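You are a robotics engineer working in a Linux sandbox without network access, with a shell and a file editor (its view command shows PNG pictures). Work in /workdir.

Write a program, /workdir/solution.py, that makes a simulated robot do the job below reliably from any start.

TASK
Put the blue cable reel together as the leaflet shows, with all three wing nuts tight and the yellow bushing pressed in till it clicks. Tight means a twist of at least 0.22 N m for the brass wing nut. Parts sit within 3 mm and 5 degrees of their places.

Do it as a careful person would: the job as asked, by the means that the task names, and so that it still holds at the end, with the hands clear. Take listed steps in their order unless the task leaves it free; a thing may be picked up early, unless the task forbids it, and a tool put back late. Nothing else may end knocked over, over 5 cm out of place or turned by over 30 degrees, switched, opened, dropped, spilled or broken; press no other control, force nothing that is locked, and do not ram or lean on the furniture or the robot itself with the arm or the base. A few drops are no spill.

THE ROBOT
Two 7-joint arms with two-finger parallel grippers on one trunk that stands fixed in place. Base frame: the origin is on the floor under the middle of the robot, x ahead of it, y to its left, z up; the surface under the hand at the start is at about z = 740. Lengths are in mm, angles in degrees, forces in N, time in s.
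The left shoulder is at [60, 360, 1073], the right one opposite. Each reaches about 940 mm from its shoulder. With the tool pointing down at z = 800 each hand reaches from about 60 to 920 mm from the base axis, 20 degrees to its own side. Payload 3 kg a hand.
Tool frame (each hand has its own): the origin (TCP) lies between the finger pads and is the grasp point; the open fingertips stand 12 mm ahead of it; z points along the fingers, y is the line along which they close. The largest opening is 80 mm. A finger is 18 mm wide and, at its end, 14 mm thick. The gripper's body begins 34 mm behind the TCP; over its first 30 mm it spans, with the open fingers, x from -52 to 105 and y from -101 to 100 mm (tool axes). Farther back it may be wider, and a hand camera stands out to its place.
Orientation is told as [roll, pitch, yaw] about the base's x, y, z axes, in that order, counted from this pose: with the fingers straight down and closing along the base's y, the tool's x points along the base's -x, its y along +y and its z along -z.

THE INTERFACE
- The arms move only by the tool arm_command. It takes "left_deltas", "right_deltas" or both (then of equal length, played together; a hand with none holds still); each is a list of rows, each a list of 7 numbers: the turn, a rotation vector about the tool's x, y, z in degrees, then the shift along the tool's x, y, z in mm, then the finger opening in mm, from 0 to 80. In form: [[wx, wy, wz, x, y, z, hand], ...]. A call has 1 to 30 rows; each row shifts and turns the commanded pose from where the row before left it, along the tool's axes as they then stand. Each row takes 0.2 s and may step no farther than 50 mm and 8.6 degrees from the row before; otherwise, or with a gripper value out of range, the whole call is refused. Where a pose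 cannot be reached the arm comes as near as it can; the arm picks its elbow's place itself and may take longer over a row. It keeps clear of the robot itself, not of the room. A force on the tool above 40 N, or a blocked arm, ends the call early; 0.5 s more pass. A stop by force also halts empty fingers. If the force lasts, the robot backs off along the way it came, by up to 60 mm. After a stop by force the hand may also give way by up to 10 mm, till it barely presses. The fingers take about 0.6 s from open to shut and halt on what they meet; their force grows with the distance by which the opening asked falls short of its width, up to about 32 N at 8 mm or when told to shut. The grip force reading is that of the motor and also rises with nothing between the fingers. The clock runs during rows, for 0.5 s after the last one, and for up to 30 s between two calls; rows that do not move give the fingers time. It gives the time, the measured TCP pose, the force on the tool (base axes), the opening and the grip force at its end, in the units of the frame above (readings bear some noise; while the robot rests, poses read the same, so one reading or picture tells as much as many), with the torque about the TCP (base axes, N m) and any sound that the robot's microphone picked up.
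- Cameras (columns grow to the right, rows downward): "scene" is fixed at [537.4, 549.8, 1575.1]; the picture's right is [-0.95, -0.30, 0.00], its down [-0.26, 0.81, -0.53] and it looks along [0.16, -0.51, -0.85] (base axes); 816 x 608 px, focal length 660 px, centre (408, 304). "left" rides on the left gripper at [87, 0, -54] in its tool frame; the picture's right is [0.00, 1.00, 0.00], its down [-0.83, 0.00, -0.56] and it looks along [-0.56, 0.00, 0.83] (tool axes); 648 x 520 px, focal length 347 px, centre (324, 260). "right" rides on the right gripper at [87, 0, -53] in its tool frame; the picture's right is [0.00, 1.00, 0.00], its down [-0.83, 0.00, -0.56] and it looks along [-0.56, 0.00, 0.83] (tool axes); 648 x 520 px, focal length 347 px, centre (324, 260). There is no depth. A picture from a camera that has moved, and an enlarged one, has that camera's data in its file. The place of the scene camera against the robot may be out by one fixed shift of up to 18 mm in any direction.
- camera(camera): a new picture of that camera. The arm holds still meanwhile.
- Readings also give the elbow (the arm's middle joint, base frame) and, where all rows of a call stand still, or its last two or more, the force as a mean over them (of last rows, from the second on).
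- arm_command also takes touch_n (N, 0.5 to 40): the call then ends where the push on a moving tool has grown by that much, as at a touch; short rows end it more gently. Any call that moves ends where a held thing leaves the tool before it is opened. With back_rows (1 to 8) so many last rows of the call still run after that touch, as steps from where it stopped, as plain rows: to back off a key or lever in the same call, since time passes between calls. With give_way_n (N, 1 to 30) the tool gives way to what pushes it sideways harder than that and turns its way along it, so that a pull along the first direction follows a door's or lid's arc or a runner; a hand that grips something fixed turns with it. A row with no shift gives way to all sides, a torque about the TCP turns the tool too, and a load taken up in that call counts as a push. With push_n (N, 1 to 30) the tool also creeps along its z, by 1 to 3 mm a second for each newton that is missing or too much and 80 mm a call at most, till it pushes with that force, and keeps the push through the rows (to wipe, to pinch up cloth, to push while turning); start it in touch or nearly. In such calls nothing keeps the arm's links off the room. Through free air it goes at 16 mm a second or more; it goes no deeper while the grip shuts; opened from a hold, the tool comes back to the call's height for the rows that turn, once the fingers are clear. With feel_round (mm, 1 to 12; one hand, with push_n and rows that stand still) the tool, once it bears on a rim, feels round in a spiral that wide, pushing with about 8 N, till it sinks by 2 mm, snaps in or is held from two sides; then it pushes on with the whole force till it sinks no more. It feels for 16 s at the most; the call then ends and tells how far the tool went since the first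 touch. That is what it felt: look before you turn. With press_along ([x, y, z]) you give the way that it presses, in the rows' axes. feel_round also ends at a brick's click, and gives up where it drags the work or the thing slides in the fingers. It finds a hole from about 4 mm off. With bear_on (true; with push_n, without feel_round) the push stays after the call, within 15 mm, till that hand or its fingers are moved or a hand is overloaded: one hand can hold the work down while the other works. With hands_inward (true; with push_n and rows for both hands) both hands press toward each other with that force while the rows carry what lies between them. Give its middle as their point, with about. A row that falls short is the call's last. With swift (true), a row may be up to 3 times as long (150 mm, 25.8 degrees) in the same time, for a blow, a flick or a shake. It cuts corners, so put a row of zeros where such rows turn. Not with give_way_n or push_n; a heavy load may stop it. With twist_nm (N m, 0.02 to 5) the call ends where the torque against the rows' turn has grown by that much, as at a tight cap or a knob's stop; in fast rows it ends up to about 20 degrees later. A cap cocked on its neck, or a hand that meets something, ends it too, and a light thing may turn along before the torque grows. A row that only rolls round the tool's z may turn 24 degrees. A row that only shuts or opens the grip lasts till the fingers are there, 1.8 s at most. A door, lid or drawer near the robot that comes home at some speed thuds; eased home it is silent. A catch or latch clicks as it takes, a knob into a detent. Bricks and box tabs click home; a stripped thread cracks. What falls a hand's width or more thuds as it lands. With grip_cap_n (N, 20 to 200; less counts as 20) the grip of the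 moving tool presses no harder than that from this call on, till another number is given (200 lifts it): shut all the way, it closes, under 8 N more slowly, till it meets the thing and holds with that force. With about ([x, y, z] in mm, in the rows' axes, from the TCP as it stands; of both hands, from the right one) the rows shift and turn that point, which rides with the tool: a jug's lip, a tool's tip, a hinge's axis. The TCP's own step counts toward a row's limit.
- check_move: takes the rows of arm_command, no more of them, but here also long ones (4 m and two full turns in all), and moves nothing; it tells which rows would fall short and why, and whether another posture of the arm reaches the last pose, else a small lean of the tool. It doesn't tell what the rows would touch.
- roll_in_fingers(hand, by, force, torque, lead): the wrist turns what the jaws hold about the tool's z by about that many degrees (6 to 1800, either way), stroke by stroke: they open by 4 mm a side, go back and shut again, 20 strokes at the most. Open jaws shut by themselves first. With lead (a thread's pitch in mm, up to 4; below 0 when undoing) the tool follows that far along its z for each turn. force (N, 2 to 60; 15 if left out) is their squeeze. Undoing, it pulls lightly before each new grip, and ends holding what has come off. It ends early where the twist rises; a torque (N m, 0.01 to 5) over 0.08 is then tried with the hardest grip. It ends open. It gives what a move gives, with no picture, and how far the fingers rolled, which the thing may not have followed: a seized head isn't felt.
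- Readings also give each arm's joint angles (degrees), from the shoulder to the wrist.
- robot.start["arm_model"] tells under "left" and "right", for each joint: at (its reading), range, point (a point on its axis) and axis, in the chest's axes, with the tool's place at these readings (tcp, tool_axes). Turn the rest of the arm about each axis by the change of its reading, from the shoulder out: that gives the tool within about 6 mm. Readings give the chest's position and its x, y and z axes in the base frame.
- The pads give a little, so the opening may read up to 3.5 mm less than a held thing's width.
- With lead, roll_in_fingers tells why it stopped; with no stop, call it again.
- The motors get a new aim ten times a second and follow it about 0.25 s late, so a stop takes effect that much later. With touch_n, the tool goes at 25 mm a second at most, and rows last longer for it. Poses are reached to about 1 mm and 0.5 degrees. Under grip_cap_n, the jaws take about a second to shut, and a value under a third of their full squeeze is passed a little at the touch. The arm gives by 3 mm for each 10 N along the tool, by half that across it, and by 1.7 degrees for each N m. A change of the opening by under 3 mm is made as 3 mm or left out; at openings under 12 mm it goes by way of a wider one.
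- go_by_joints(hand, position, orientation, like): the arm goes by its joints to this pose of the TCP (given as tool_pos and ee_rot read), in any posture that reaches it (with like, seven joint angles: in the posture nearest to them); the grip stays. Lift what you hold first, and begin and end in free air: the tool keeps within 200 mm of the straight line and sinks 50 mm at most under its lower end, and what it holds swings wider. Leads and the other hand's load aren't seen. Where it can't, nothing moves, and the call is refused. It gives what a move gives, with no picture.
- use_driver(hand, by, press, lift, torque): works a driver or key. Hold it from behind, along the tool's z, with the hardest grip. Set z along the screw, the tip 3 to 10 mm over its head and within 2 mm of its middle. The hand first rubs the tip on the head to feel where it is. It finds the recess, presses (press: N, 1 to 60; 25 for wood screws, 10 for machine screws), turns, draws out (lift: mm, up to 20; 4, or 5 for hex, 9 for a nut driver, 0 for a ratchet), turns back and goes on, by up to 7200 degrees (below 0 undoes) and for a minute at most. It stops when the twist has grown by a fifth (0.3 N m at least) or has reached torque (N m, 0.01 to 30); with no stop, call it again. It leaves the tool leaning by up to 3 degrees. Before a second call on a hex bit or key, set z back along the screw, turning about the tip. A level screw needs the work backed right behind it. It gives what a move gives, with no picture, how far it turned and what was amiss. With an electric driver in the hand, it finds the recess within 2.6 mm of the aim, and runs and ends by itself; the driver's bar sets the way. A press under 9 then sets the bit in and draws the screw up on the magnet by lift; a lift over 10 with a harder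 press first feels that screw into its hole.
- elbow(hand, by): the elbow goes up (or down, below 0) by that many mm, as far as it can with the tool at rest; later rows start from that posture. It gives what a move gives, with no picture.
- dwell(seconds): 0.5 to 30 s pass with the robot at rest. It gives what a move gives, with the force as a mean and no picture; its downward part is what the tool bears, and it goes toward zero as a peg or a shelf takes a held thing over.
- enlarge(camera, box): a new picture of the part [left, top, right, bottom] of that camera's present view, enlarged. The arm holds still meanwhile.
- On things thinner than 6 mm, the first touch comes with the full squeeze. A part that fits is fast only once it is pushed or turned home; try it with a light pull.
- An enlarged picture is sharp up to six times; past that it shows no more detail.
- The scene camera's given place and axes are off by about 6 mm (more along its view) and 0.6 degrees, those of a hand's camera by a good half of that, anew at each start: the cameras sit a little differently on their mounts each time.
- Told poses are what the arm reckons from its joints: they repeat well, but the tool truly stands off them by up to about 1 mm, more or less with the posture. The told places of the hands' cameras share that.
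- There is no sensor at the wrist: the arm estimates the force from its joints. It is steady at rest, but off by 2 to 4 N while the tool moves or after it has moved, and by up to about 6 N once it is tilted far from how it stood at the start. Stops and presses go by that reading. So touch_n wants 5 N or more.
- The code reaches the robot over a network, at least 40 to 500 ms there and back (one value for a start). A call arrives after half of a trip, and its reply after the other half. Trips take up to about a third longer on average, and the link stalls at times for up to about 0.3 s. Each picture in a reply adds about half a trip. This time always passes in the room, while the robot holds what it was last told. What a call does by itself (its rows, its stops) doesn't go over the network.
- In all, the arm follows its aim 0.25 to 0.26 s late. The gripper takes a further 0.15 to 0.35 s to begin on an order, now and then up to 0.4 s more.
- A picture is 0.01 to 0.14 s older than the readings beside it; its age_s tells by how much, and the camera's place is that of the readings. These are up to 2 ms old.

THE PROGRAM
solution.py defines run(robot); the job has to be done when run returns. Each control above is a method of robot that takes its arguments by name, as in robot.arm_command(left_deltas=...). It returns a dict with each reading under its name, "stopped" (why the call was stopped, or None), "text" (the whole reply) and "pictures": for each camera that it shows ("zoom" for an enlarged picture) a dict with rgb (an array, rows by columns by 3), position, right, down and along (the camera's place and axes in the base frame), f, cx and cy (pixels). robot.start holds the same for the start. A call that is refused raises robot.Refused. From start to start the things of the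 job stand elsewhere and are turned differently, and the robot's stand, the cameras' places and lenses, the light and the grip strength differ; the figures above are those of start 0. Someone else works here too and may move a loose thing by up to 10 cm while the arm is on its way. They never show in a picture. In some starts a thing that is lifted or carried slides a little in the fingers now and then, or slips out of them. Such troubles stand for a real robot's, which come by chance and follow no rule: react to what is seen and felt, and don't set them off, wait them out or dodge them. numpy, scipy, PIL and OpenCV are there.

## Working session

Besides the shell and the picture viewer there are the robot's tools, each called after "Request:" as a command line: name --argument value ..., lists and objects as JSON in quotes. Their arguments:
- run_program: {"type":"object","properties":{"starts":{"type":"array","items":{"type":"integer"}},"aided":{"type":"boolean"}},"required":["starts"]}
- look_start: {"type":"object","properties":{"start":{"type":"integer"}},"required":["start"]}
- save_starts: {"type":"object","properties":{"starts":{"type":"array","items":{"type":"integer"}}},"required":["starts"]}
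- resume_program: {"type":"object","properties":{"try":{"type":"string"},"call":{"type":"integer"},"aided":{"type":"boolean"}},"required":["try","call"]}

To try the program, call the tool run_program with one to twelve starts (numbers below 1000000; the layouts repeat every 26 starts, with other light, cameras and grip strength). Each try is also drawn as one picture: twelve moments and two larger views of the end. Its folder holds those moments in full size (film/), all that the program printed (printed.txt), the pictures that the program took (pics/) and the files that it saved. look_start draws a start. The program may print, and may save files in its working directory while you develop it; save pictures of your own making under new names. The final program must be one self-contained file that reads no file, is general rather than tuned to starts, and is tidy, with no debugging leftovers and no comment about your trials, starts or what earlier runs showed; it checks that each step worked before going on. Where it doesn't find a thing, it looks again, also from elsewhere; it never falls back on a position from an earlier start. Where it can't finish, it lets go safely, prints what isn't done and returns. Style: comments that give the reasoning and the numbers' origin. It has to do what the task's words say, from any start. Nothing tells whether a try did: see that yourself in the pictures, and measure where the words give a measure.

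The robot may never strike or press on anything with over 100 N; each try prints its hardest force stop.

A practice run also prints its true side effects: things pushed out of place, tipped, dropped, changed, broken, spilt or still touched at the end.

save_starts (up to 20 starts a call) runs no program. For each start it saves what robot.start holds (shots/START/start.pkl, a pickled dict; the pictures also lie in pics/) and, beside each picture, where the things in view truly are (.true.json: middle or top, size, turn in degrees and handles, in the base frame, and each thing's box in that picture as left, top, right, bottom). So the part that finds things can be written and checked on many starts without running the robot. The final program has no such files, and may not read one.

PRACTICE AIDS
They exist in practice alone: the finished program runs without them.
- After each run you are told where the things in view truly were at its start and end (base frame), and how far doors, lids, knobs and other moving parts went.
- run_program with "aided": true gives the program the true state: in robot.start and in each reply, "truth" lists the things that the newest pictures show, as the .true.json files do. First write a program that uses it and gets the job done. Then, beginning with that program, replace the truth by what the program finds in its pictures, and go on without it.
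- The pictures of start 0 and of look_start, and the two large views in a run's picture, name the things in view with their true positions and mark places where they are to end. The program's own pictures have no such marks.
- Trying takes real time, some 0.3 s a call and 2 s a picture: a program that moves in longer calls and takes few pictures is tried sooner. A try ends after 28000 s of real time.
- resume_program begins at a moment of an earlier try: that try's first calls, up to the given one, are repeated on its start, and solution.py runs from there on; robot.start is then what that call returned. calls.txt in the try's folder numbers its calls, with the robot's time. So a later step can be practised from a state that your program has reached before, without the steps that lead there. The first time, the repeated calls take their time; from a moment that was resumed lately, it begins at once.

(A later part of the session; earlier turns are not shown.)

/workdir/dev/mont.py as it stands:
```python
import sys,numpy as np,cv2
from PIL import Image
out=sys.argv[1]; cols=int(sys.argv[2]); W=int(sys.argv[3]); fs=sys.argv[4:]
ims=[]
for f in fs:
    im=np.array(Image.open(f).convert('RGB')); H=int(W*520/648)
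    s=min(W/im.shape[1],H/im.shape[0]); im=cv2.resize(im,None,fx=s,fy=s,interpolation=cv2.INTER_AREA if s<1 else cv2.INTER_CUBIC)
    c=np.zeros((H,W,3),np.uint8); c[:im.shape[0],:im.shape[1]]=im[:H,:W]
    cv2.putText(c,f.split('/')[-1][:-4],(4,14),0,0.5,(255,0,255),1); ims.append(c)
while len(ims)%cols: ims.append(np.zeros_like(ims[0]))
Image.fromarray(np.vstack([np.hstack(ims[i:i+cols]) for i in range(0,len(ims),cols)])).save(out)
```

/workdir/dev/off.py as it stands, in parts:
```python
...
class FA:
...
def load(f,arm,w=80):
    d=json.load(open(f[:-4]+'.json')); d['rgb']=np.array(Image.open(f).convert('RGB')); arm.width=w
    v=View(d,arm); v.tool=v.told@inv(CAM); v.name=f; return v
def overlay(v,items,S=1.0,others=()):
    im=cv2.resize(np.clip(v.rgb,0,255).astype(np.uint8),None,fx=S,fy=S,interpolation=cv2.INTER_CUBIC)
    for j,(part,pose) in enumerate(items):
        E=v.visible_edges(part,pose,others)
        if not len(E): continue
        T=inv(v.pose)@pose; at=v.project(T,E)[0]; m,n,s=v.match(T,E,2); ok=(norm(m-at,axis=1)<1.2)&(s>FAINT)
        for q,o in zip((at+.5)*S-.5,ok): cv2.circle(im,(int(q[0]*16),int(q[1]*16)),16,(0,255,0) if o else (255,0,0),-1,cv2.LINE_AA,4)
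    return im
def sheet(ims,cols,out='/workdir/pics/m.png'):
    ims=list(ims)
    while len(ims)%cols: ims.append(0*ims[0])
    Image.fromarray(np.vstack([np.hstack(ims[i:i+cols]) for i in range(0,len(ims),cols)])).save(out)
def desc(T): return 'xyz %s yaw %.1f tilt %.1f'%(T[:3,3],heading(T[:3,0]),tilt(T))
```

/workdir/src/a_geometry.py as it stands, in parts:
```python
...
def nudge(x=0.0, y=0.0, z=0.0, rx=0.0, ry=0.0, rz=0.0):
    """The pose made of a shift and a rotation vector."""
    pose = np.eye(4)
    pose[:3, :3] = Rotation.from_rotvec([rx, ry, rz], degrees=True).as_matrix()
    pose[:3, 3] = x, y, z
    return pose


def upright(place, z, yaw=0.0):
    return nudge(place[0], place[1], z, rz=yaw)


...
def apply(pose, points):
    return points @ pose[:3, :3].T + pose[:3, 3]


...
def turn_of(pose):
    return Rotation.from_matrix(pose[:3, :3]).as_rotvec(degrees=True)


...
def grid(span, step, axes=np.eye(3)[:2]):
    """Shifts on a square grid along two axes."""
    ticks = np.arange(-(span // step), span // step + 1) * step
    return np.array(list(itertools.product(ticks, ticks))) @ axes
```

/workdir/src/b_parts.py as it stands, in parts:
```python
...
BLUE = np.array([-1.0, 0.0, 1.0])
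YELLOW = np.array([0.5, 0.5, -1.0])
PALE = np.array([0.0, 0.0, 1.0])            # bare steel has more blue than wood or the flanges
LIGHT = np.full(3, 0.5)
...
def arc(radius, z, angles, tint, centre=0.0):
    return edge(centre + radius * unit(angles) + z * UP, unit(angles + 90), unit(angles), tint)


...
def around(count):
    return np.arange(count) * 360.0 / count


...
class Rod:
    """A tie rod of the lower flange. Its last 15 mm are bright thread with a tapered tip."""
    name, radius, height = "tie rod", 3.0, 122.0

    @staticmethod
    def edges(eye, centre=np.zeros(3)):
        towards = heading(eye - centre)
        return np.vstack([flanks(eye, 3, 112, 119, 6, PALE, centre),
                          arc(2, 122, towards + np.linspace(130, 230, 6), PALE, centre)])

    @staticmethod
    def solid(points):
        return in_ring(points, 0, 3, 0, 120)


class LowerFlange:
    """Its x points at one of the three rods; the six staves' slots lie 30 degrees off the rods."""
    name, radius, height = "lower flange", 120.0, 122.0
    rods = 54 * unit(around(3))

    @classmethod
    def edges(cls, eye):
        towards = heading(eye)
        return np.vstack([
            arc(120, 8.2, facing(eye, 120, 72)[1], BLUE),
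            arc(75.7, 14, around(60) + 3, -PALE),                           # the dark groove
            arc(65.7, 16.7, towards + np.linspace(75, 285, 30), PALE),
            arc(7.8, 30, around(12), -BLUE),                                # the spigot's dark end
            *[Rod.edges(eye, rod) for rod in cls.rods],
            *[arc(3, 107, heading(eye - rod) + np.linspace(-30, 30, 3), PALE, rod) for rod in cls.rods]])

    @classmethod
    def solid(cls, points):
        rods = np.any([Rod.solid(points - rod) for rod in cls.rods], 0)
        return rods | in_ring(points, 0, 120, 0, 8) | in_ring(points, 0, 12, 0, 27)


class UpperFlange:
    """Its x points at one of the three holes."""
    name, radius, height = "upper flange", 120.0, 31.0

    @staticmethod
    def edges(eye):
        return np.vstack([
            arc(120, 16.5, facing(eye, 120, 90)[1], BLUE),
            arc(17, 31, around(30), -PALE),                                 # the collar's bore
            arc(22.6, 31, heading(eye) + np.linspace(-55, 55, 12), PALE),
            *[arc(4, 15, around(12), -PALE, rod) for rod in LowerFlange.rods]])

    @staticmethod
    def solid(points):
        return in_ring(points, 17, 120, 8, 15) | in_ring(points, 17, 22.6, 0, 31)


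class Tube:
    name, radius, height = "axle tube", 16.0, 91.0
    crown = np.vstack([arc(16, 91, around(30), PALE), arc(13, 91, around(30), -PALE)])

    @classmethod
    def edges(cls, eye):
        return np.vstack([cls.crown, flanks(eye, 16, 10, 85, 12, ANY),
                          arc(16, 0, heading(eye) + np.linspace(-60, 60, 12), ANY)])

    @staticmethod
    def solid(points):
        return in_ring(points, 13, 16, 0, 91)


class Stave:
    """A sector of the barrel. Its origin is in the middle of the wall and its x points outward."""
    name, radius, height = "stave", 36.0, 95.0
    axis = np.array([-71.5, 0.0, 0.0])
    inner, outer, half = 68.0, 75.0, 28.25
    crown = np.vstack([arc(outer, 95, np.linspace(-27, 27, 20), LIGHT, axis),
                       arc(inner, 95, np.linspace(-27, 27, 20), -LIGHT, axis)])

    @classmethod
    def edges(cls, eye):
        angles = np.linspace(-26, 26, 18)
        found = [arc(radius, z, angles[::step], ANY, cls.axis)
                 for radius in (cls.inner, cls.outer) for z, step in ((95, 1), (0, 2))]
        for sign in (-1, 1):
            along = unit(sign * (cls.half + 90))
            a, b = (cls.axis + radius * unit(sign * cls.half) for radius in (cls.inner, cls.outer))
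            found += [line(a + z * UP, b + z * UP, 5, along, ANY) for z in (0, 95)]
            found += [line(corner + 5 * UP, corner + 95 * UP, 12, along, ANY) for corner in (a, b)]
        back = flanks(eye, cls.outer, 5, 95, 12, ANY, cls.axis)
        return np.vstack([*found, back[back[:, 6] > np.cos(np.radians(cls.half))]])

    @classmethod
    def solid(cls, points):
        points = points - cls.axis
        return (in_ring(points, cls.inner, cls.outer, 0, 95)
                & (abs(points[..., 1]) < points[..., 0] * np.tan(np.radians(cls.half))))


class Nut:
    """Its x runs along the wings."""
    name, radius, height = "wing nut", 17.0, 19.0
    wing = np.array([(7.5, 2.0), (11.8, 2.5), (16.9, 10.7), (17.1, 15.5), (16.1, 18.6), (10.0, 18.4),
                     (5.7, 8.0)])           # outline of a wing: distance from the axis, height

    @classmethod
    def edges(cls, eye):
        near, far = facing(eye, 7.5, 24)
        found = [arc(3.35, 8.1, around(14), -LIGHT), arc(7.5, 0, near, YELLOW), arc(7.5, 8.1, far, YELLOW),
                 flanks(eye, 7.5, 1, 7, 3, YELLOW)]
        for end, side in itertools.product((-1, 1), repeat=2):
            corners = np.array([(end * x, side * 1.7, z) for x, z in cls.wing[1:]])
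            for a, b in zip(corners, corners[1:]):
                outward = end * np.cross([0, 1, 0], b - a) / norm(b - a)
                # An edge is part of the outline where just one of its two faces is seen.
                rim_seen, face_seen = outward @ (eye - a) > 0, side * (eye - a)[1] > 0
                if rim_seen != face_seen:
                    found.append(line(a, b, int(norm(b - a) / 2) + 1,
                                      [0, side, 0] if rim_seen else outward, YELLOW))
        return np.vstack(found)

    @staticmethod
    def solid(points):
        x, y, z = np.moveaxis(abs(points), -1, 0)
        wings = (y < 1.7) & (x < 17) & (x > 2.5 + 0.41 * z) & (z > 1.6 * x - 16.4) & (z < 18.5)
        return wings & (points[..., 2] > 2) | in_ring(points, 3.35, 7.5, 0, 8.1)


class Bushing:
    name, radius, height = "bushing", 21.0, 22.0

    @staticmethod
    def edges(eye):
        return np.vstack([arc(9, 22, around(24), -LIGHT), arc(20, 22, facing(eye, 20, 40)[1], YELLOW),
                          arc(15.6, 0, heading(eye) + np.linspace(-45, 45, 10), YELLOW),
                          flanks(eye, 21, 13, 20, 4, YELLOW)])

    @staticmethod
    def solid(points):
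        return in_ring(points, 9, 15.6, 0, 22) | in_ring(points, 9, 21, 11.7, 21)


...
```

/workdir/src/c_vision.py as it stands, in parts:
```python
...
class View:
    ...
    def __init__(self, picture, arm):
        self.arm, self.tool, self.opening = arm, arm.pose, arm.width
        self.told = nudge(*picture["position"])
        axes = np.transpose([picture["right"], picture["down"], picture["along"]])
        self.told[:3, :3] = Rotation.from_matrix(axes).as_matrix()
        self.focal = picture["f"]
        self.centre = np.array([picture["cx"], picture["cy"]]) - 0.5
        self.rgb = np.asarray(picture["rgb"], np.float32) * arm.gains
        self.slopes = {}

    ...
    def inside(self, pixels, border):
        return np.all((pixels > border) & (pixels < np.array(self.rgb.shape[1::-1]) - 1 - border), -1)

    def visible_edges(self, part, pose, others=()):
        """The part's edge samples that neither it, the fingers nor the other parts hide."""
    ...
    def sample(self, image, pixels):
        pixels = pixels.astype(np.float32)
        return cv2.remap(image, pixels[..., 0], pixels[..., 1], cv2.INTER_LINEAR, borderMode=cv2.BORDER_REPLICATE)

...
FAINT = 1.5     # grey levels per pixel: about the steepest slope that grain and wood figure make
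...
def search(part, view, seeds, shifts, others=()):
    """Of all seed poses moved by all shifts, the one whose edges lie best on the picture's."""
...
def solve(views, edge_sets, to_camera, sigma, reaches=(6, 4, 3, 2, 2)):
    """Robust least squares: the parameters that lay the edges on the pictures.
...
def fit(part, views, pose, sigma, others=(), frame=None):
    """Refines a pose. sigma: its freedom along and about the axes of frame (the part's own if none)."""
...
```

View /workdir/pics/m.png

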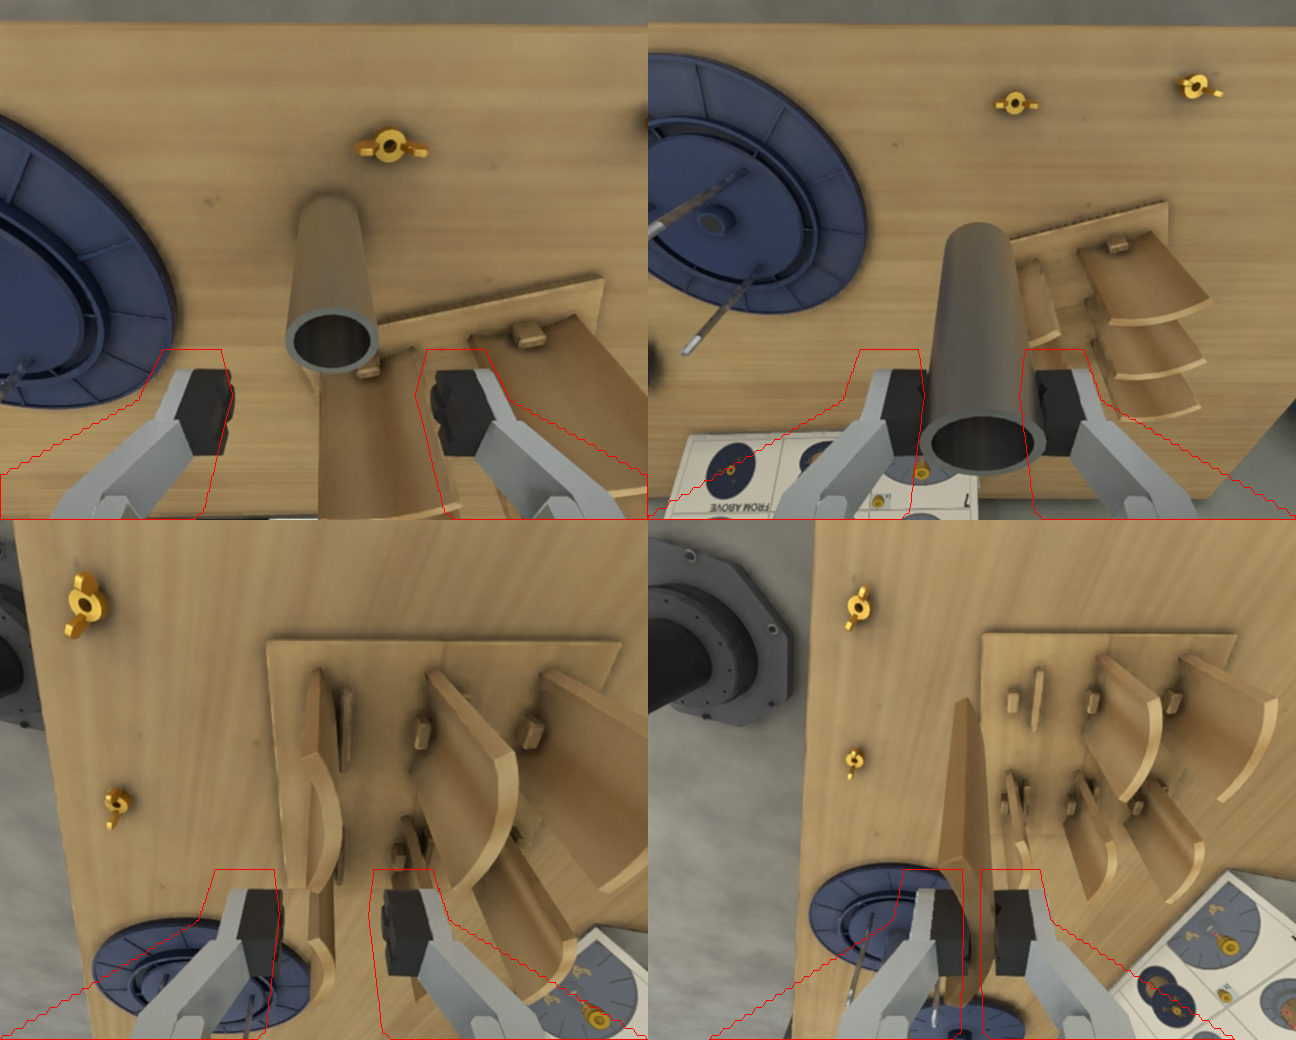

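```bash
cd /workdir && cat >> src/c_vision.py <<'EOF'
STANDING = (5, 5, 0.3, 0, 0, 10)            # freedom of a part that stands on a known level


def calibrate(views, pose):
    """Finds the error of the camera's mount from views of the lower flange from several sides.

    The task gives that error as about 3 mm and 0.3 degrees, and the arm's own as up to 1 mm.
    """
    arm = views[0].arm
    sigma = [5, 5, 10] + [4, 4, 4, 0.4, 0.4, 0.4] + [0.2, 0.2, 0.2] * len(views)
    cameras = [inv(view.told) for view in views]

    def to_camera(values, i):
        return (inv(arm.mount @ nudge(*values[3:9])) @ cameras[i] @ nudge(*values[9 + 3 * i:12 + 3 * i])
                @ pose @ nudge(*values[:2], rz=values[2]))

    edge_sets = [view.visible_edges(LowerFlange, pose) for view in views]
    values, share = solve(views, edge_sets, to_camera, sigma, (14, 10, 7, 5, 4, 3, 2, 2, 2))
    arm.mount = arm.mount @ nudge(*values[3:9])
    return pose @ nudge(*values[:2], rz=values[2]), share


EOF
cat > dev/t2.py <<'EOF'
exec(open('/workdir/dev/off.py').read())
A=FA(); P='runs/004_start0/pics/'
vs=[load(P+n+'_left.png',A,80) for n in('021','024','028','031','035')]
t=time.time()
T,s=calibrate(vs,upright((767,6),740,-99)); print(desc(T),s,A.mount[:3,3],turn_of(A.mount),time.time()-t)
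ims=[overlay(v,[(LowerFlange,T)]) for v in vs[:2]]
for v in vs:
    T2,s=fit(LowerFlange,[v],T,STANDING); print(desc(T2),s, v.tool[:3,3])
pickle.dump(A.mount,open('dev/mountL.pkl','wb'))
P='runs/006_start0/pics/'
v=load(P+'020_left.png',A,60); t=time.time()
T=search(Tube,v,[upright((628,210),740)],grid(20,1.5)); print(desc(T),time.time()-t); T,s=fit(Tube,[v],T,(5,5,.3,0,0,0)); print(desc(T),s,time.time()-t); ims.append(overlay(v,[(Tube,T)]))
v=load(P+'039_left.png',A,30); t=time.time()
T=search(Stave,v,[upright((698,344),740+8,y) for y in range(5,30,3)],grid(12,1.)); print(desc(T),time.time()-t); T,s=fit(Stave,[v],T,(5,5,.5,1,1,10)); print(desc(T),s,time.time()-t)
N=search(Nut,v,[upright((570,368),740,y) for y in range(0,180,8)],grid(12,1.)); print(desc(N),time.time()-t); N,s=fit(Nut,[v],N,STANDING); print(desc(N),s,time.time()-t)
ims.append(overlay(v,[(Stave,T),(Nut,N)]))
sheet(ims,2)
EOF
python3 dev/t2.py
```

```text
xyz [764.57   9.01 740.  ] yaw -101.0 tilt 0.0 0.8388581952117864 [-2.3  -1.14 -3.53] [ 0.21 -0.15  0.12] 0.14879870414733887
xyz [764.18   9.49 739.79] yaw -100.8 tilt 0.0 0.8084112149532711 [702.54   8.58 958.89]
xyz [764.91   9.06 739.93] yaw -100.6 tilt 0.0 0.772093023255814 [724.83 -40.55 959.04]
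xyz [764.48   8.67 739.97] yaw -101.0 tilt 0.0 0.8767123287671232 [736.45  58.1  952.09]
xyz [764.74   9.07 740.09] yaw -101.1 tilt 0.0 0.8457943925233645 [783.52  57.76 942.72]
xyz [764.66   8.89 740.1 ] yaw -101.1 tilt 0.0 0.8947368421052632 [743.26  17.67 901.23]
xyz [620.5 216.  740. ] yaw 0.0 tilt 0.0 0.029791593551635742
xyz [619.33 215.43 740.23] yaw -0.0 tilt 0.0 0.78125 0.03637075424194336
xyz [702. 345. 748.] yaw 17.0 tilt 0.0 0.10201311111450195
xyz [701.97 345.17 747.88] yaw 16.8 tilt 0.1 0.9313725490196079 0.10901522636413574
xyz [565. 372. 740.] yaw 72.0 tilt 0.0 0.30431580543518066
xyz [565.36 372.02 739.96] yaw 71.9 tilt 0.0 0.6973684210526315 0.31073975563049316
```

View /workdir/pics/m.png

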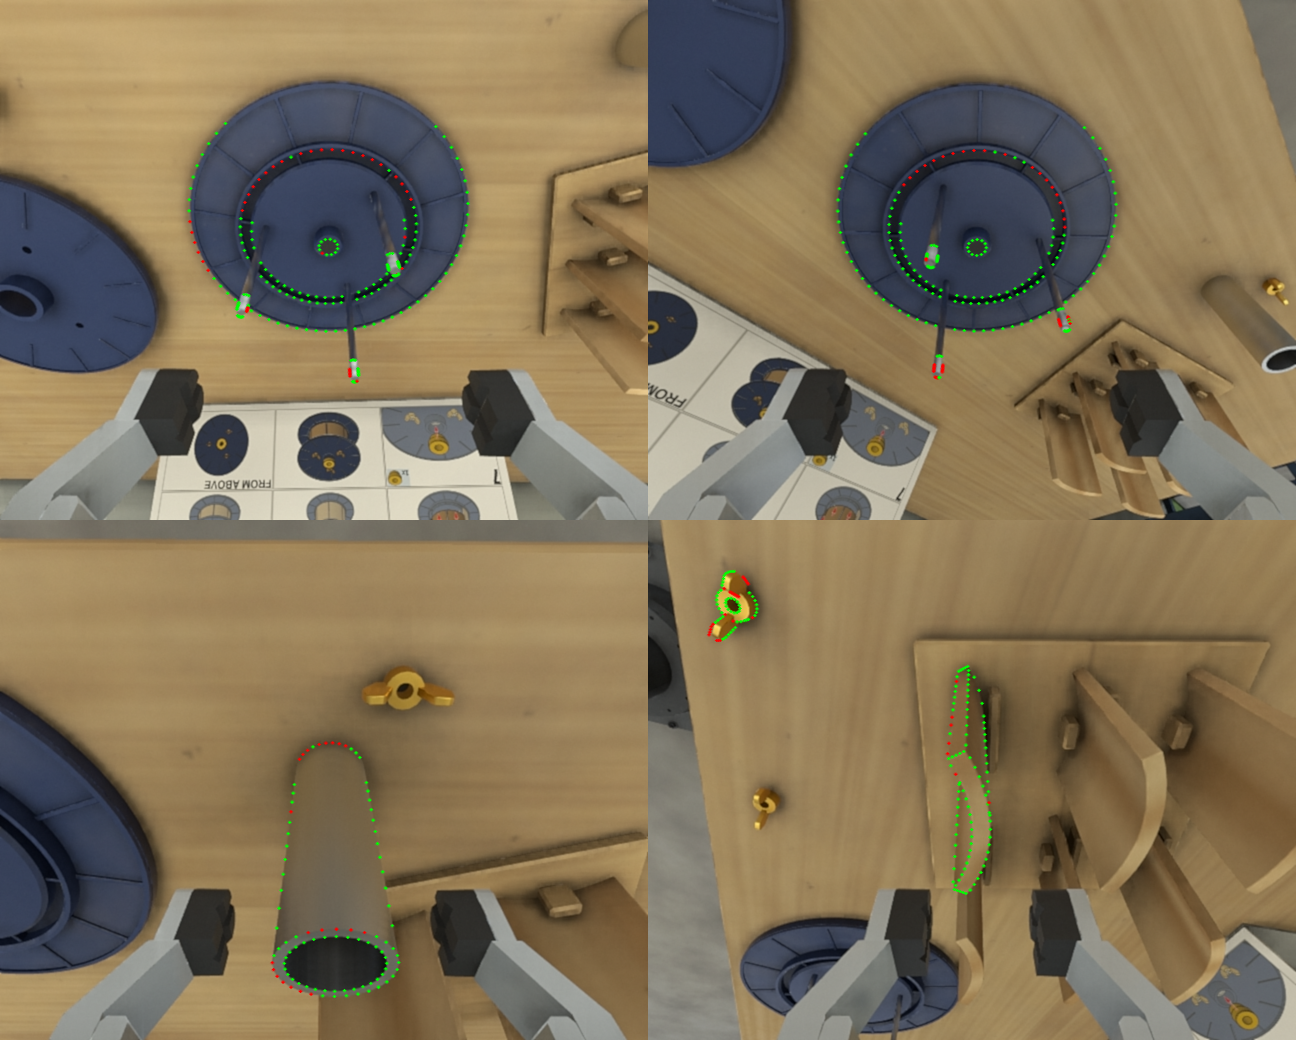

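```bash
cd /workdir && sed -i 's/ \* arm.gains//' src/c_vision.py && cat > dev/t3.py <<'EOF'
exec(open('/workdir/dev/off.py').read())
ims=[]
for s in range(13):
    d=pickle.load(open(f'shots/{s}/start.pkl','rb'))
    for c in ('left','right'):
        im=d['pictures'][c]['rgb'].astype(np.float32); th=json.load(open(f'shots/{s}/pics/000_{c}.true.json'))['things']
        b=cv2.GaussianBlur(im,(0,0),.8)
        sat=np.log((b[...,0]+b[...,1])/2+10)-np.log(b[...,2]+10)
        yel=(b[...,0]+b[...,1])/2-b[...,2]
        wood=(sat>.25); w=np.median(im[wood],0) if wood.sum()>1000 else 0
        out=[]; rest=np.ones(sat.shape,bool)
        for t in th:
            bx=t.get('box') or t.get('box_in_picture')
            if t['name'] in('brass wing nut','axle bushing','barrel stave'):
                l,tp,r,bt=[int(max(x,0)) for x in bx]; S=sat[tp:bt,l:r]; rest[max(tp-3,0):bt+3,max(l-3,0):r+3]=0
                if S.size>50 and t['name']!='barrel stave': out.append('%s %.2f/%.2f'%(t['name'][-3:],*np.percentile(S,[75,95])))
                elif S.size>50: out.append('st %.2f'%np.percentile(S,99))
        print(s,c,w,'wood %.2f'%np.median(sat[wood]),'rest99.9 %.2f'%np.percentile(sat[rest],99.9),' '.join(out))
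        if s in(0,1,6,7,10,12) and c=='left': ims.append(np.dstack([np.clip((sat-.4)*300,0,255).astype(np.uint8)]*3))
sheet(ims,3)
print(th[0])
EOF
python3 dev/t3.py
```

```text
Traceback (most recent call last):
  File "/workdir/dev/t3.py", line 15, in <module>
    l,tp,r,bt=[int(max(x,0)) for x in bx]; S=sat[tp:bt,l:r]; rest[max(tp-3,0):bt+3,max(l-3,0):r+3]=0
                                      ^^
TypeError: 'NoneType' object is not iterable
```

View /workdir/pics/m.png

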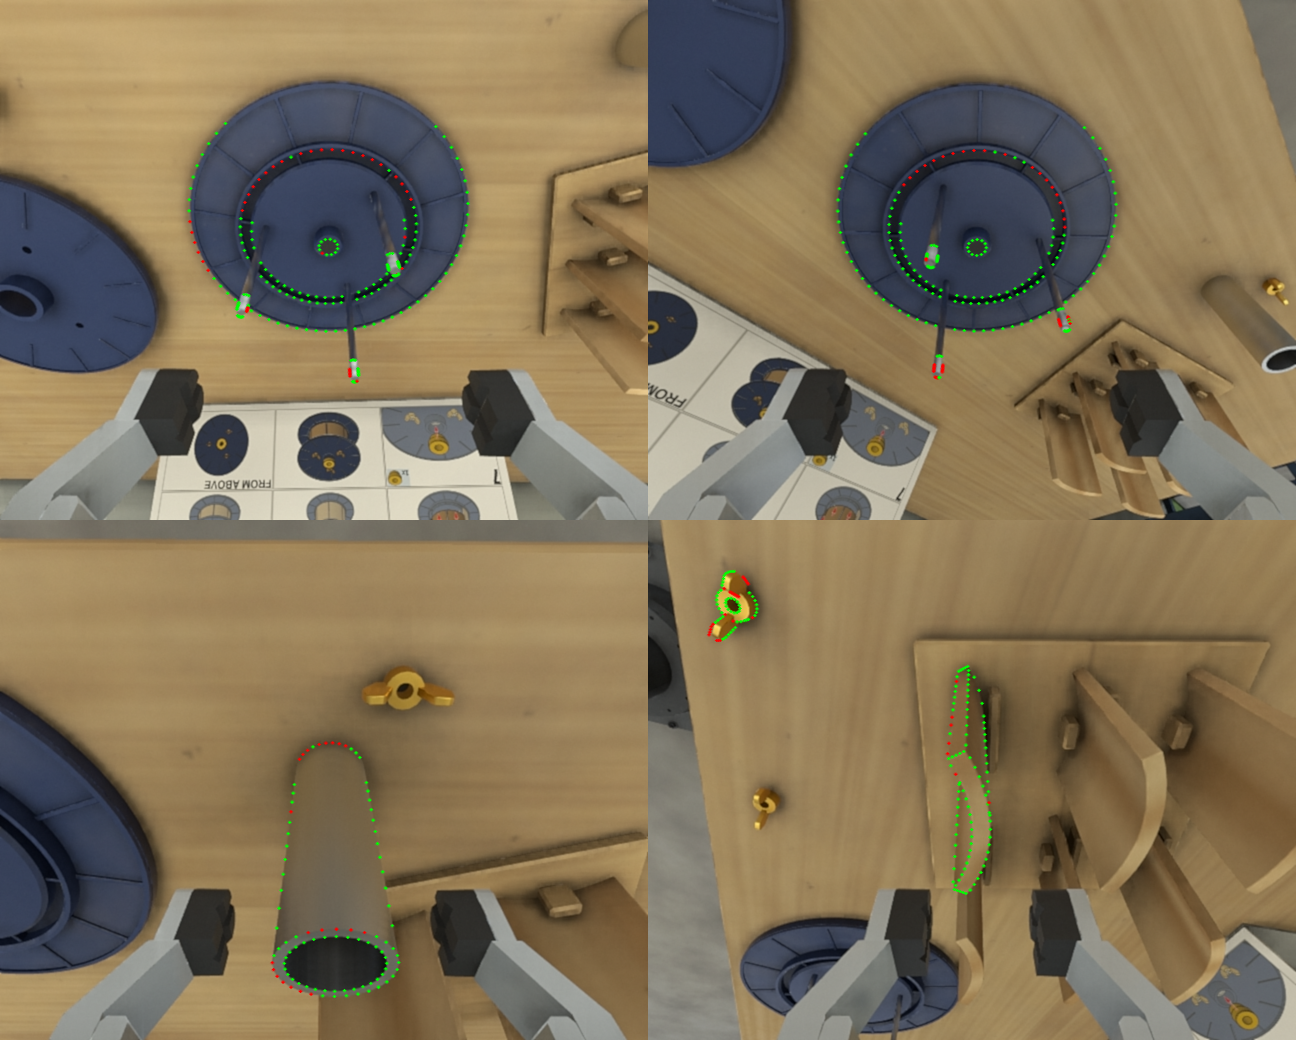

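```bash
cd /workdir && head -c 700 shots/0/pics/000_left.true.json; K=$(python3 -c "
import json;t=json.load(open('shots/0/pics/000_left.true.json'))['things'][0];print([k for k in t if 'box' in k or 'pix' in k][0])"); sed -i "s/t.get('box') or t.get('box_in_picture')/t['$K']/" dev/t3.py; python3 dev/t3.py
```

```text
{"time_s": 0.0, "things": [{"name": "lower reel flange", "centre": [765.0, 8.0, 801.0], "size": [240.0, 240.0, 122.0], "yaw": -101.0, "tilt": 0, "foot_top_z": [740.0, 862.0], "box": [0, 193, 195, 419]}, {"name": "barrel stave", "centre": [698.0, 344.0, 795.0], "size": [71.0, 15.0, 95.0], "yaw": -73.0, "tilt": 0, "foot_top_z": [748.0, 843.0], "box": [355, 232, 454, 319]}, {"name": "barrel stave", "centre": [759.0, 362.0, 795.0], "size": [71.0, 15.0, 95.0], "yaw": -73.0, "tilt": 0, "foot_top_z": [748.0, 843.0], "box": [372, 305, 460, 368]}, {"name": "barrel stave", "centre": [819.0, 381.0, 795.0], "size": [71.0, 15.0, 95.0], "yaw": -73.0, "tilt": 0, "foot_top_z": [748.0, 843.0], "box": [386, 3Traceback (most recent call last):
  File "/workdir/dev/t3.py", line 13, in <module>
    bx=t['box']
       ~^^^^^^^
KeyError: 'box'
```

```bash
cd /workdir && sed -i "s/bx=t\['box'\]/bx=t.get('box')\n            if bx is None: continue/" dev/t3.py; python3 dev/t3.py
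```

```text
0 left [162. 135.  92.] wood 0.44 rest99.9 0.56 st 0.60 st 0.60 st 0.61 st 0.59 st 0.62 st 0.63 nut 0.86/1.07 nut 0.85/1.17
0 right [159. 131.  88.] wood 0.46 rest99.9 0.52 ing 1.52/1.62 nut 1.00/1.38
1 left [185. 151. 107.] wood 0.42 rest99.9 0.53 st 0.60 st 0.60 st 0.59 st 0.59 st 0.60 st 0.59 nut 0.84/1.22 nut 0.95/1.26
1 right [162. 143. 107.] wood 0.32 rest99.9 0.50 st 0.51 ing 1.59/2.04 nut 0.81/1.12
2 left [253. 223. 171.] wood 0.31 rest99.9 0.39 st 0.53 st 0.53 st 0.43 st 0.48 nut 0.87/1.25 nut 0.99/1.28
2 right [174. 149. 109.] wood 0.37 rest99.9 0.50 st 0.57 st 0.56 st 0.56 ing 1.35/1.68 nut 0.92/1.28
3 left [165. 139.  98.] wood 0.40 rest99.9 0.49 st 0.60 st 0.60 st 0.59
3 right [171. 143. 100.] wood 0.41 rest99.9 0.53 st 0.62 st 0.72 st 0.58 ing 1.43/1.48 nut 0.88/1.20
4 left [160. 137.  98.] wood 0.38 rest99.9 0.44 st 0.51 st 0.49 st 0.55 st 0.55 st 0.55 nut 1.04/1.33 nut 0.83/1.26
4 right [137. 122.  89.] wood 0.34 rest99.9 0.50 st 0.55 st 0.55 st 0.52 ing 1.28/1.39 nut 0.79/1.20 nut 0.87/1.23
5 left [200. 164. 107.] wood 0.49 rest99.9 0.58 st 0.71 st 0.60 st 0.75 st 0.78 st 0.86
5 right [198. 167. 115.] wood 0.43 rest99.9 0.49 ing 1.49/2.01 nut 0.95/1.31
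6 left [151. 128.  95.] wood 0.35 rest99.9 0.57 st 0.53 st 0.51 st 0.52 st 0.52 st 0.54 st 0.54 nut 0.96/1.27 nut 0.86/1.27
6 right [160. 136. 100.] wood 0.36 rest99.9 0.48 st 0.52 st 0.52 st 0.52 ing 1.52/1.87 nut 0.79/1.08
7 left [244. 199. 138.] wood 0.44 rest99.9 0.52 st 0.73 st 0.64 st 0.67 st 0.65 st 0.66 nut 1.22/1.52
7 right [214. 176. 125.] wood 0.42 rest99.9 0.50 ing 0.96/1.11 nut 0.49/0.75
8 left [159. 132.  87.] wood 0.46 rest99.9 0.61 st 0.68 st 0.66 st 0.67 st 0.66 st 0.68 st 0.69 nut 0.95/1.38 nut 0.95/1.34
8 right [186. 154. 104.] wood 0.46 rest99.9 0.53 ing 1.74/2.25 nut 0.98/1.36
9 left [179. 148. 104.] wood 0.41 rest99.9 0.49 st 0.61 st 0.62 st 0.62 st 0.58 st 0.61 st 0.61 nut 0.86/1.14 nut 0.82/1.08
9 right [182. 151. 108.] wood 0.40 rest99.9 0.49 ing 1.21/1.32 nut 0.82/1.09
10 left [137. 114.  84.] wood 0.36 rest99.9 0.64 st 0.53 st 0.54 st 0.55 st 0.52 st 0.55 st 0.55 nut 0.77/0.94 nut 0.83/1.08
10 right [160. 133.  96.] wood 0.39 rest99.9 0.52 ing 1.24/1.50 nut 0.78/1.01
11 left [172. 144. 101.] wood 0.41 rest99.9 0.53 st 0.59 st 0.58 st 0.58 st 0.58 st 0.61 st 0.61 nut 0.89/1.25 nut 1.00/1.29
11 right [161. 136.  98.] wood 0.38 rest99.9 0.47 st 0.54 st 0.56 st 0.56 ing 1.38/1.52 nut 0.90/1.15
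12 left [189. 161. 121.] wood 0.34 rest99.9 0.43 st 0.52 st 0.36 st 0.52 st 0.52 st 0.52 nut 0.93/1.22 nut 0.96/1.23
12 right [161. 143. 110.] wood 0.30 rest99.9 0.43 st 0.48 ing 1.41/1.50 nut 0.85/1.09 nut 0.61/0.82
{'name': 'lower reel flange', 'centre': [730.0, 21.0, 801.0], 'size': [240.0, 240.0, 122.0], 'yaw': -103.0, 'tilt': 0, 'foot_top_z': [740.0, 862.0], 'box': [374, 99, 576, 299]}
```

```bash
cd /workdir; python3 dev/mont.py pics/m.png 3 600 shots/2/pics/000_left.png shots/7/pics/000_right.png shots/7/pics/000_left.png shots/10/pics/000_left.png shots/12/pics/000_right.png shots/4/pics/000_right.png
```

```text
(no output)
```

View /workdir/pics/m.png

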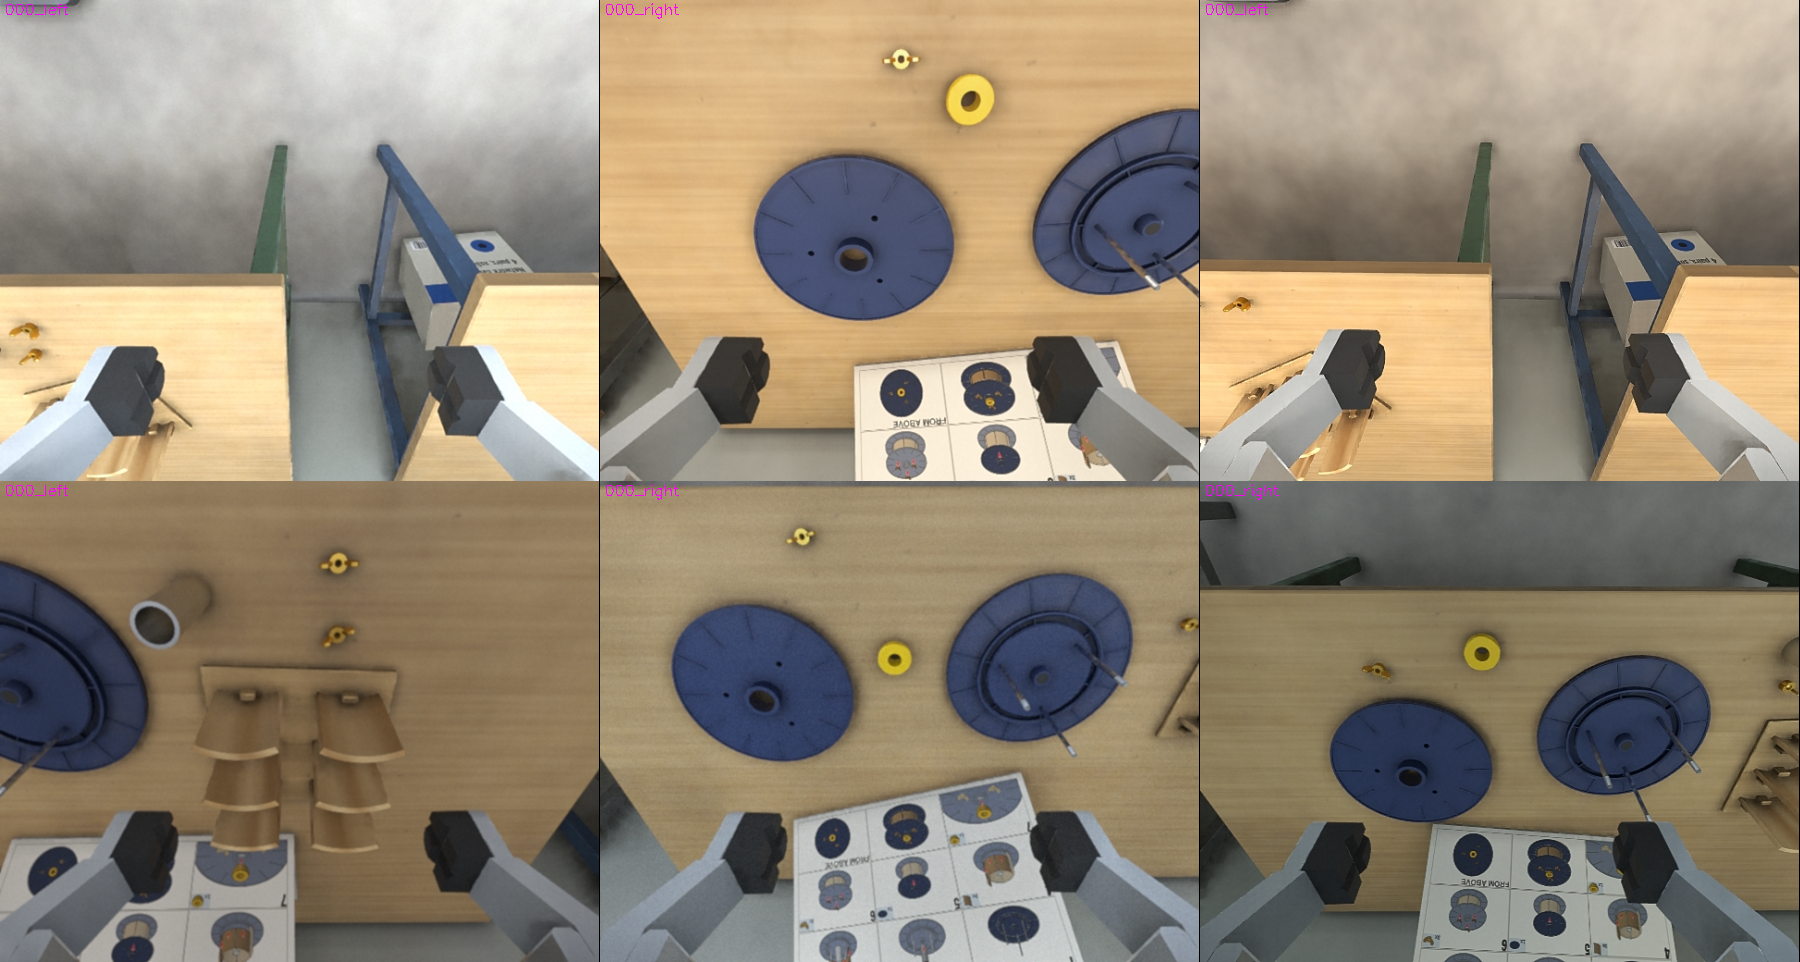

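```bash
cd /workdir && python3 - <<'EOF'
import re
s=open('src/b_parts.py').read()
s=s.replace('''    name, radius, height = "lower flange", 120.0, 122.0
''','''    name, radius, height, symmetry = "lower flange", 120.0, 122.0, 120
    crown = np.vstack([arc(120, 10, around(180), BLUE), arc(75.7, 10, around(60), -PALE)])
''')
s=s.replace('''    name, radius, height = "upper flange", 120.0, 31.0
''','''    name, radius, height, symmetry = "upper flange", 120.0, 31.0, 120
    crown = arc(120, 15, around(180), BLUE)
''')
s=s.replace('name, radius, height = "axle tube", 16.0, 91.0','name, radius, height, symmetry = "axle tube", 16.0, 91.0, 0')
s=s.replace('name, radius, height = "stave", 36.0, 95.0','name, radius, height, symmetry = "stave", 36.0, 95.0, 360')
s=s.replace('''    name, radius, height = "wing nut", 17.0, 19.0
''','''    name, radius, height, symmetry = "wing nut", 17.0, 19.0, 180
    crown = np.vstack([arc(7.5, 8, around(20), YELLOW), arc(3.35, 8, around(12), -LIGHT)])
''')
s=s.replace('''    name, radius, height = "bushing", 21.0, 22.0
''','''    name, radius, height, symmetry = "bushing", 21.0, 22.0, 0
    crown = np.vstack([arc(20.5, 21, around(40), YELLOW), arc(9, 21, around(20), -LIGHT)])
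''')
s=s.replace('name, radius, height = "tie rod", 3.0, 122.0','name, radius, height, symmetry = "tie rod", 3.0, 122.0, 0')
open('src/b_parts.py','w').write(s)
EOF
cat >> src/c_vision.py <<'EOF'
REGION = np.array([(450, -560), (980, 560)])    # the part of the table that the hands can reach


def scan(part, views, floor, count):
    """The likeliest places of an upright part: its crown is slid over plan views at its height."""
    z = floor + part.crown[0, 2]
    xs, ys = np.meshgrid(*(np.arange(*ends, dtype=float) for ends in REGION.T), indexing="ij")
    plane = np.stack([xs, ys, np.full_like(xs, z)], -1)
    tints = np.unique(part.crown[:, 9:], axis=0)
    fields = np.zeros((len(tints), 2, *xs.shape), np.float32)
    for view in views:
        pixels = view.pixels(apply(inv(view.pose), plane))
        plan = cv2.GaussianBlur(view.sample(view.rgb, pixels), (0, 0), 1.2)
        for field, tint in zip(fields, tints):
            slope = np.array(np.gradient(plan @ tint))
            field -= slope / (norm(slope, axis=0) + 4 * FAINT) * view.inside(pixels, 3)
    half = int(part.radius) + 2
    best, best_yaw = np.full(xs.shape, -np.inf), np.zeros(xs.shape)
    for yaw in around(60) if part is Stave else [0]:
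        turn = nudge(rz=yaw)
        cells = np.round(apply(turn, part.crown[:, :3])[:, :2]).astype(int) + half
        score = 0
        for field, tint in zip(fields, tints):
            mine = (part.crown[:, 9:] == tint).all(1)
            for axis in (0, 1):
                kernel = np.zeros((2 * half + 1, 2 * half + 1), np.float32)
                np.add.at(kernel, tuple(cells[mine].T), apply(turn, part.crown[mine, 6:9])[:, axis])
                score = score + cv2.filter2D(field[axis], -1, kernel, borderType=cv2.BORDER_CONSTANT)
        best_yaw[score > best] = yaw
        best = np.maximum(best, score)
    peaks = np.argwhere((best == maximum_filter(best, half)) & (best > 0.08 * len(part.crown)))
    peaks = sorted(map(tuple, peaks), key=lambda cell: -best[cell])[:count]
    return [upright(plane[cell], floor, best_yaw[cell]) for cell in peaks]


def locate(part, views, guess, span, spread=180, others=()):
    """Finds a standing part within span of a guess and spread of its yaw: its pose and fit."""
    view = max(views, key=lambda view: len(view.visible_edges(part, guess, others)))
    spread = min(spread, part.symmetry / 2)
    step = 8 if part is Nut else 2.5
    seeds = [guess @ nudge(rz=yaw) for yaw in np.arange(-(spread // step), spread // step + 1) * step]
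    pose = search(part, view, seeds, grid(span, max(span / 12, 0.8)), others)
    return fit(part, views, pose, (5, 5, 0.3, 0, 0, 10 if part.symmetry else 0), others)


EOF
cat > dev/t3.py <<'EOF'
exec(open('/workdir/dev/off.py').read())
NAMES={'lower reel flange':LowerFlange,'upper reel flange':UpperFlange,'axle tube':Tube,'barrel stave':Stave,'brass wing nut':Nut,'axle bushing':Bushing}
for s in range(13):
    th={}
    for c in ('scene','left','right'):
        for t in json.load(open(f'shots/{s}/pics/000_{c}.true.json'))['things']: th[(t['name'],tuple(t['centre']))]=t
    for c in ('left','right'):
        if c=='left' and s in(2,3,4,5,7): continue
        v=load(f'shots/{s}/pics/000_{c}.png',FA()); out=[]; t0=time.time()
        for n,part in NAMES.items():
            if c=='left' and part in(Bushing,UpperFlange) or c=='right' and part in(Stave,Tube): continue
            o=[]
            for g in scan(part,[v],740+(8 if part is Stave else 0),9 if part is Stave else 4):
                T,sh=locate(part,[v],g,6,6 if part is Stave else 180)
                d=min([norm(T[:2,3]-t['centre'][:2]) for t in th.values() if t['name']==n]+[999])
                o.append(('%d'%(sh*100))+('*' if d<10 else ''))
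            out.append(part.name[:5]+' '+','.join(o))
        print(s,c[0],' | '.join(out),'%.1fs'%(time.time()-t0))
EOF
python3 dev/t3.py
```

```text
0 l lower 75* | axle  87*,38,40,28 | stave 69*,83*,93*,82*,40,62*,81*,44,50 | wing  75*,57*,42,39 6.8s
0 r lower 51*,19 | upper 59,57* | wing  82*,19,19,19 | bushi 94*,20,31,6 2.9s
1 l lower 29,72 | axle  95*,48,47,32 | stave 76*,62,69*,68,63,64,41,45,53 | wing  57*,58*,35,64 6.7s
1 r lower 31*,26 | upper 54*,39 | wing  58*,25,18,43 | bushi 95*,26,28,33 2.8s
2 r lower 77*,30 | upper 70*,42 | wing  62*,19,19,19 | bushi 100*,17,31,25 2.7s
3 r lower 66,24 | upper 46,98*,23 | wing  59*,21,37,19 | bushi 90*,32,19,20 3.1s
4 r lower 82*,32 | upper 100*,43 | wing  78*,61*,18,18 | bushi 100*,50,44,36 2.8s
5 r lower 54,24,16,11 | upper 98*,44,21,29 | wing  71*,19,19,19 | bushi 98*,31,26,32 4.2s
6 l lower 57* | axle  95*,47,40,36 | stave 84*,71*,73*,86*,74*,80*,43,43,39 | wing  70*,69*,32,39 6.6s
6 r lower 73*,21 | upper 98*,39,13,9 | wing  82*,21,19,19 | bushi 100*,35,34,26 3.4s
7 r lower 19,75* | upper 92*,44,33 | wing  82*,19,19,18 | bushi 80*,28,41,25 2.7s
8 l lower 63* | axle  98*,42,39,38 | stave 59*,77*,78*,81*,69*,50,90*,56,43 | wing  59*,61*,44,40 6.3s
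8 r lower 59*,23,17,14 | upper 100*,43,16,14 | wing  77*,19,19,19 | bushi 100*,19,17,29 4.3s
9 l lower 72*,0 | axle  94*,43,36,41 | stave 87*,76*,80*,88*,92*,45,81*,55,39 | wing  75*,68*,43,61 6.7s
9 r lower 80*,27 | upper 61*,38 | wing  53*,18,19,19 | bushi 86*,25,19,14 2.9s
10 l lower 94* | axle  86*,33,27,32 | stave 82*,69*,94*,84*,70*,76*,49,41,57 | wing  65*,64*,40,52 6.4s
10 r lower 18,64 | upper 97*,47 | wing  69*,19,18,20 | bushi 96*,25,30,37 2.6s
11 l lower 61* | axle  97*,46,42,47 | stave 70*,84*,99*,48,68*,79*,77*,51,60 | wing  69*,73*,38,28 6.6s
11 r lower 74*,28 | upper 68*,45 | wing  71*,20,22,19 | bushi 100*,33,32,44 2.9s
12 l lower 12,20,22 | axle  41,42,30,43 | stave 95*,81*,50,56,52,60,56,62,46 | wing  90*,34,88*,47 7.7s
12 r lower 83*,28 | upper 79*,37 | wing  64*,56*,19,19 | bushi 100*,25,34,44 2.8s
```

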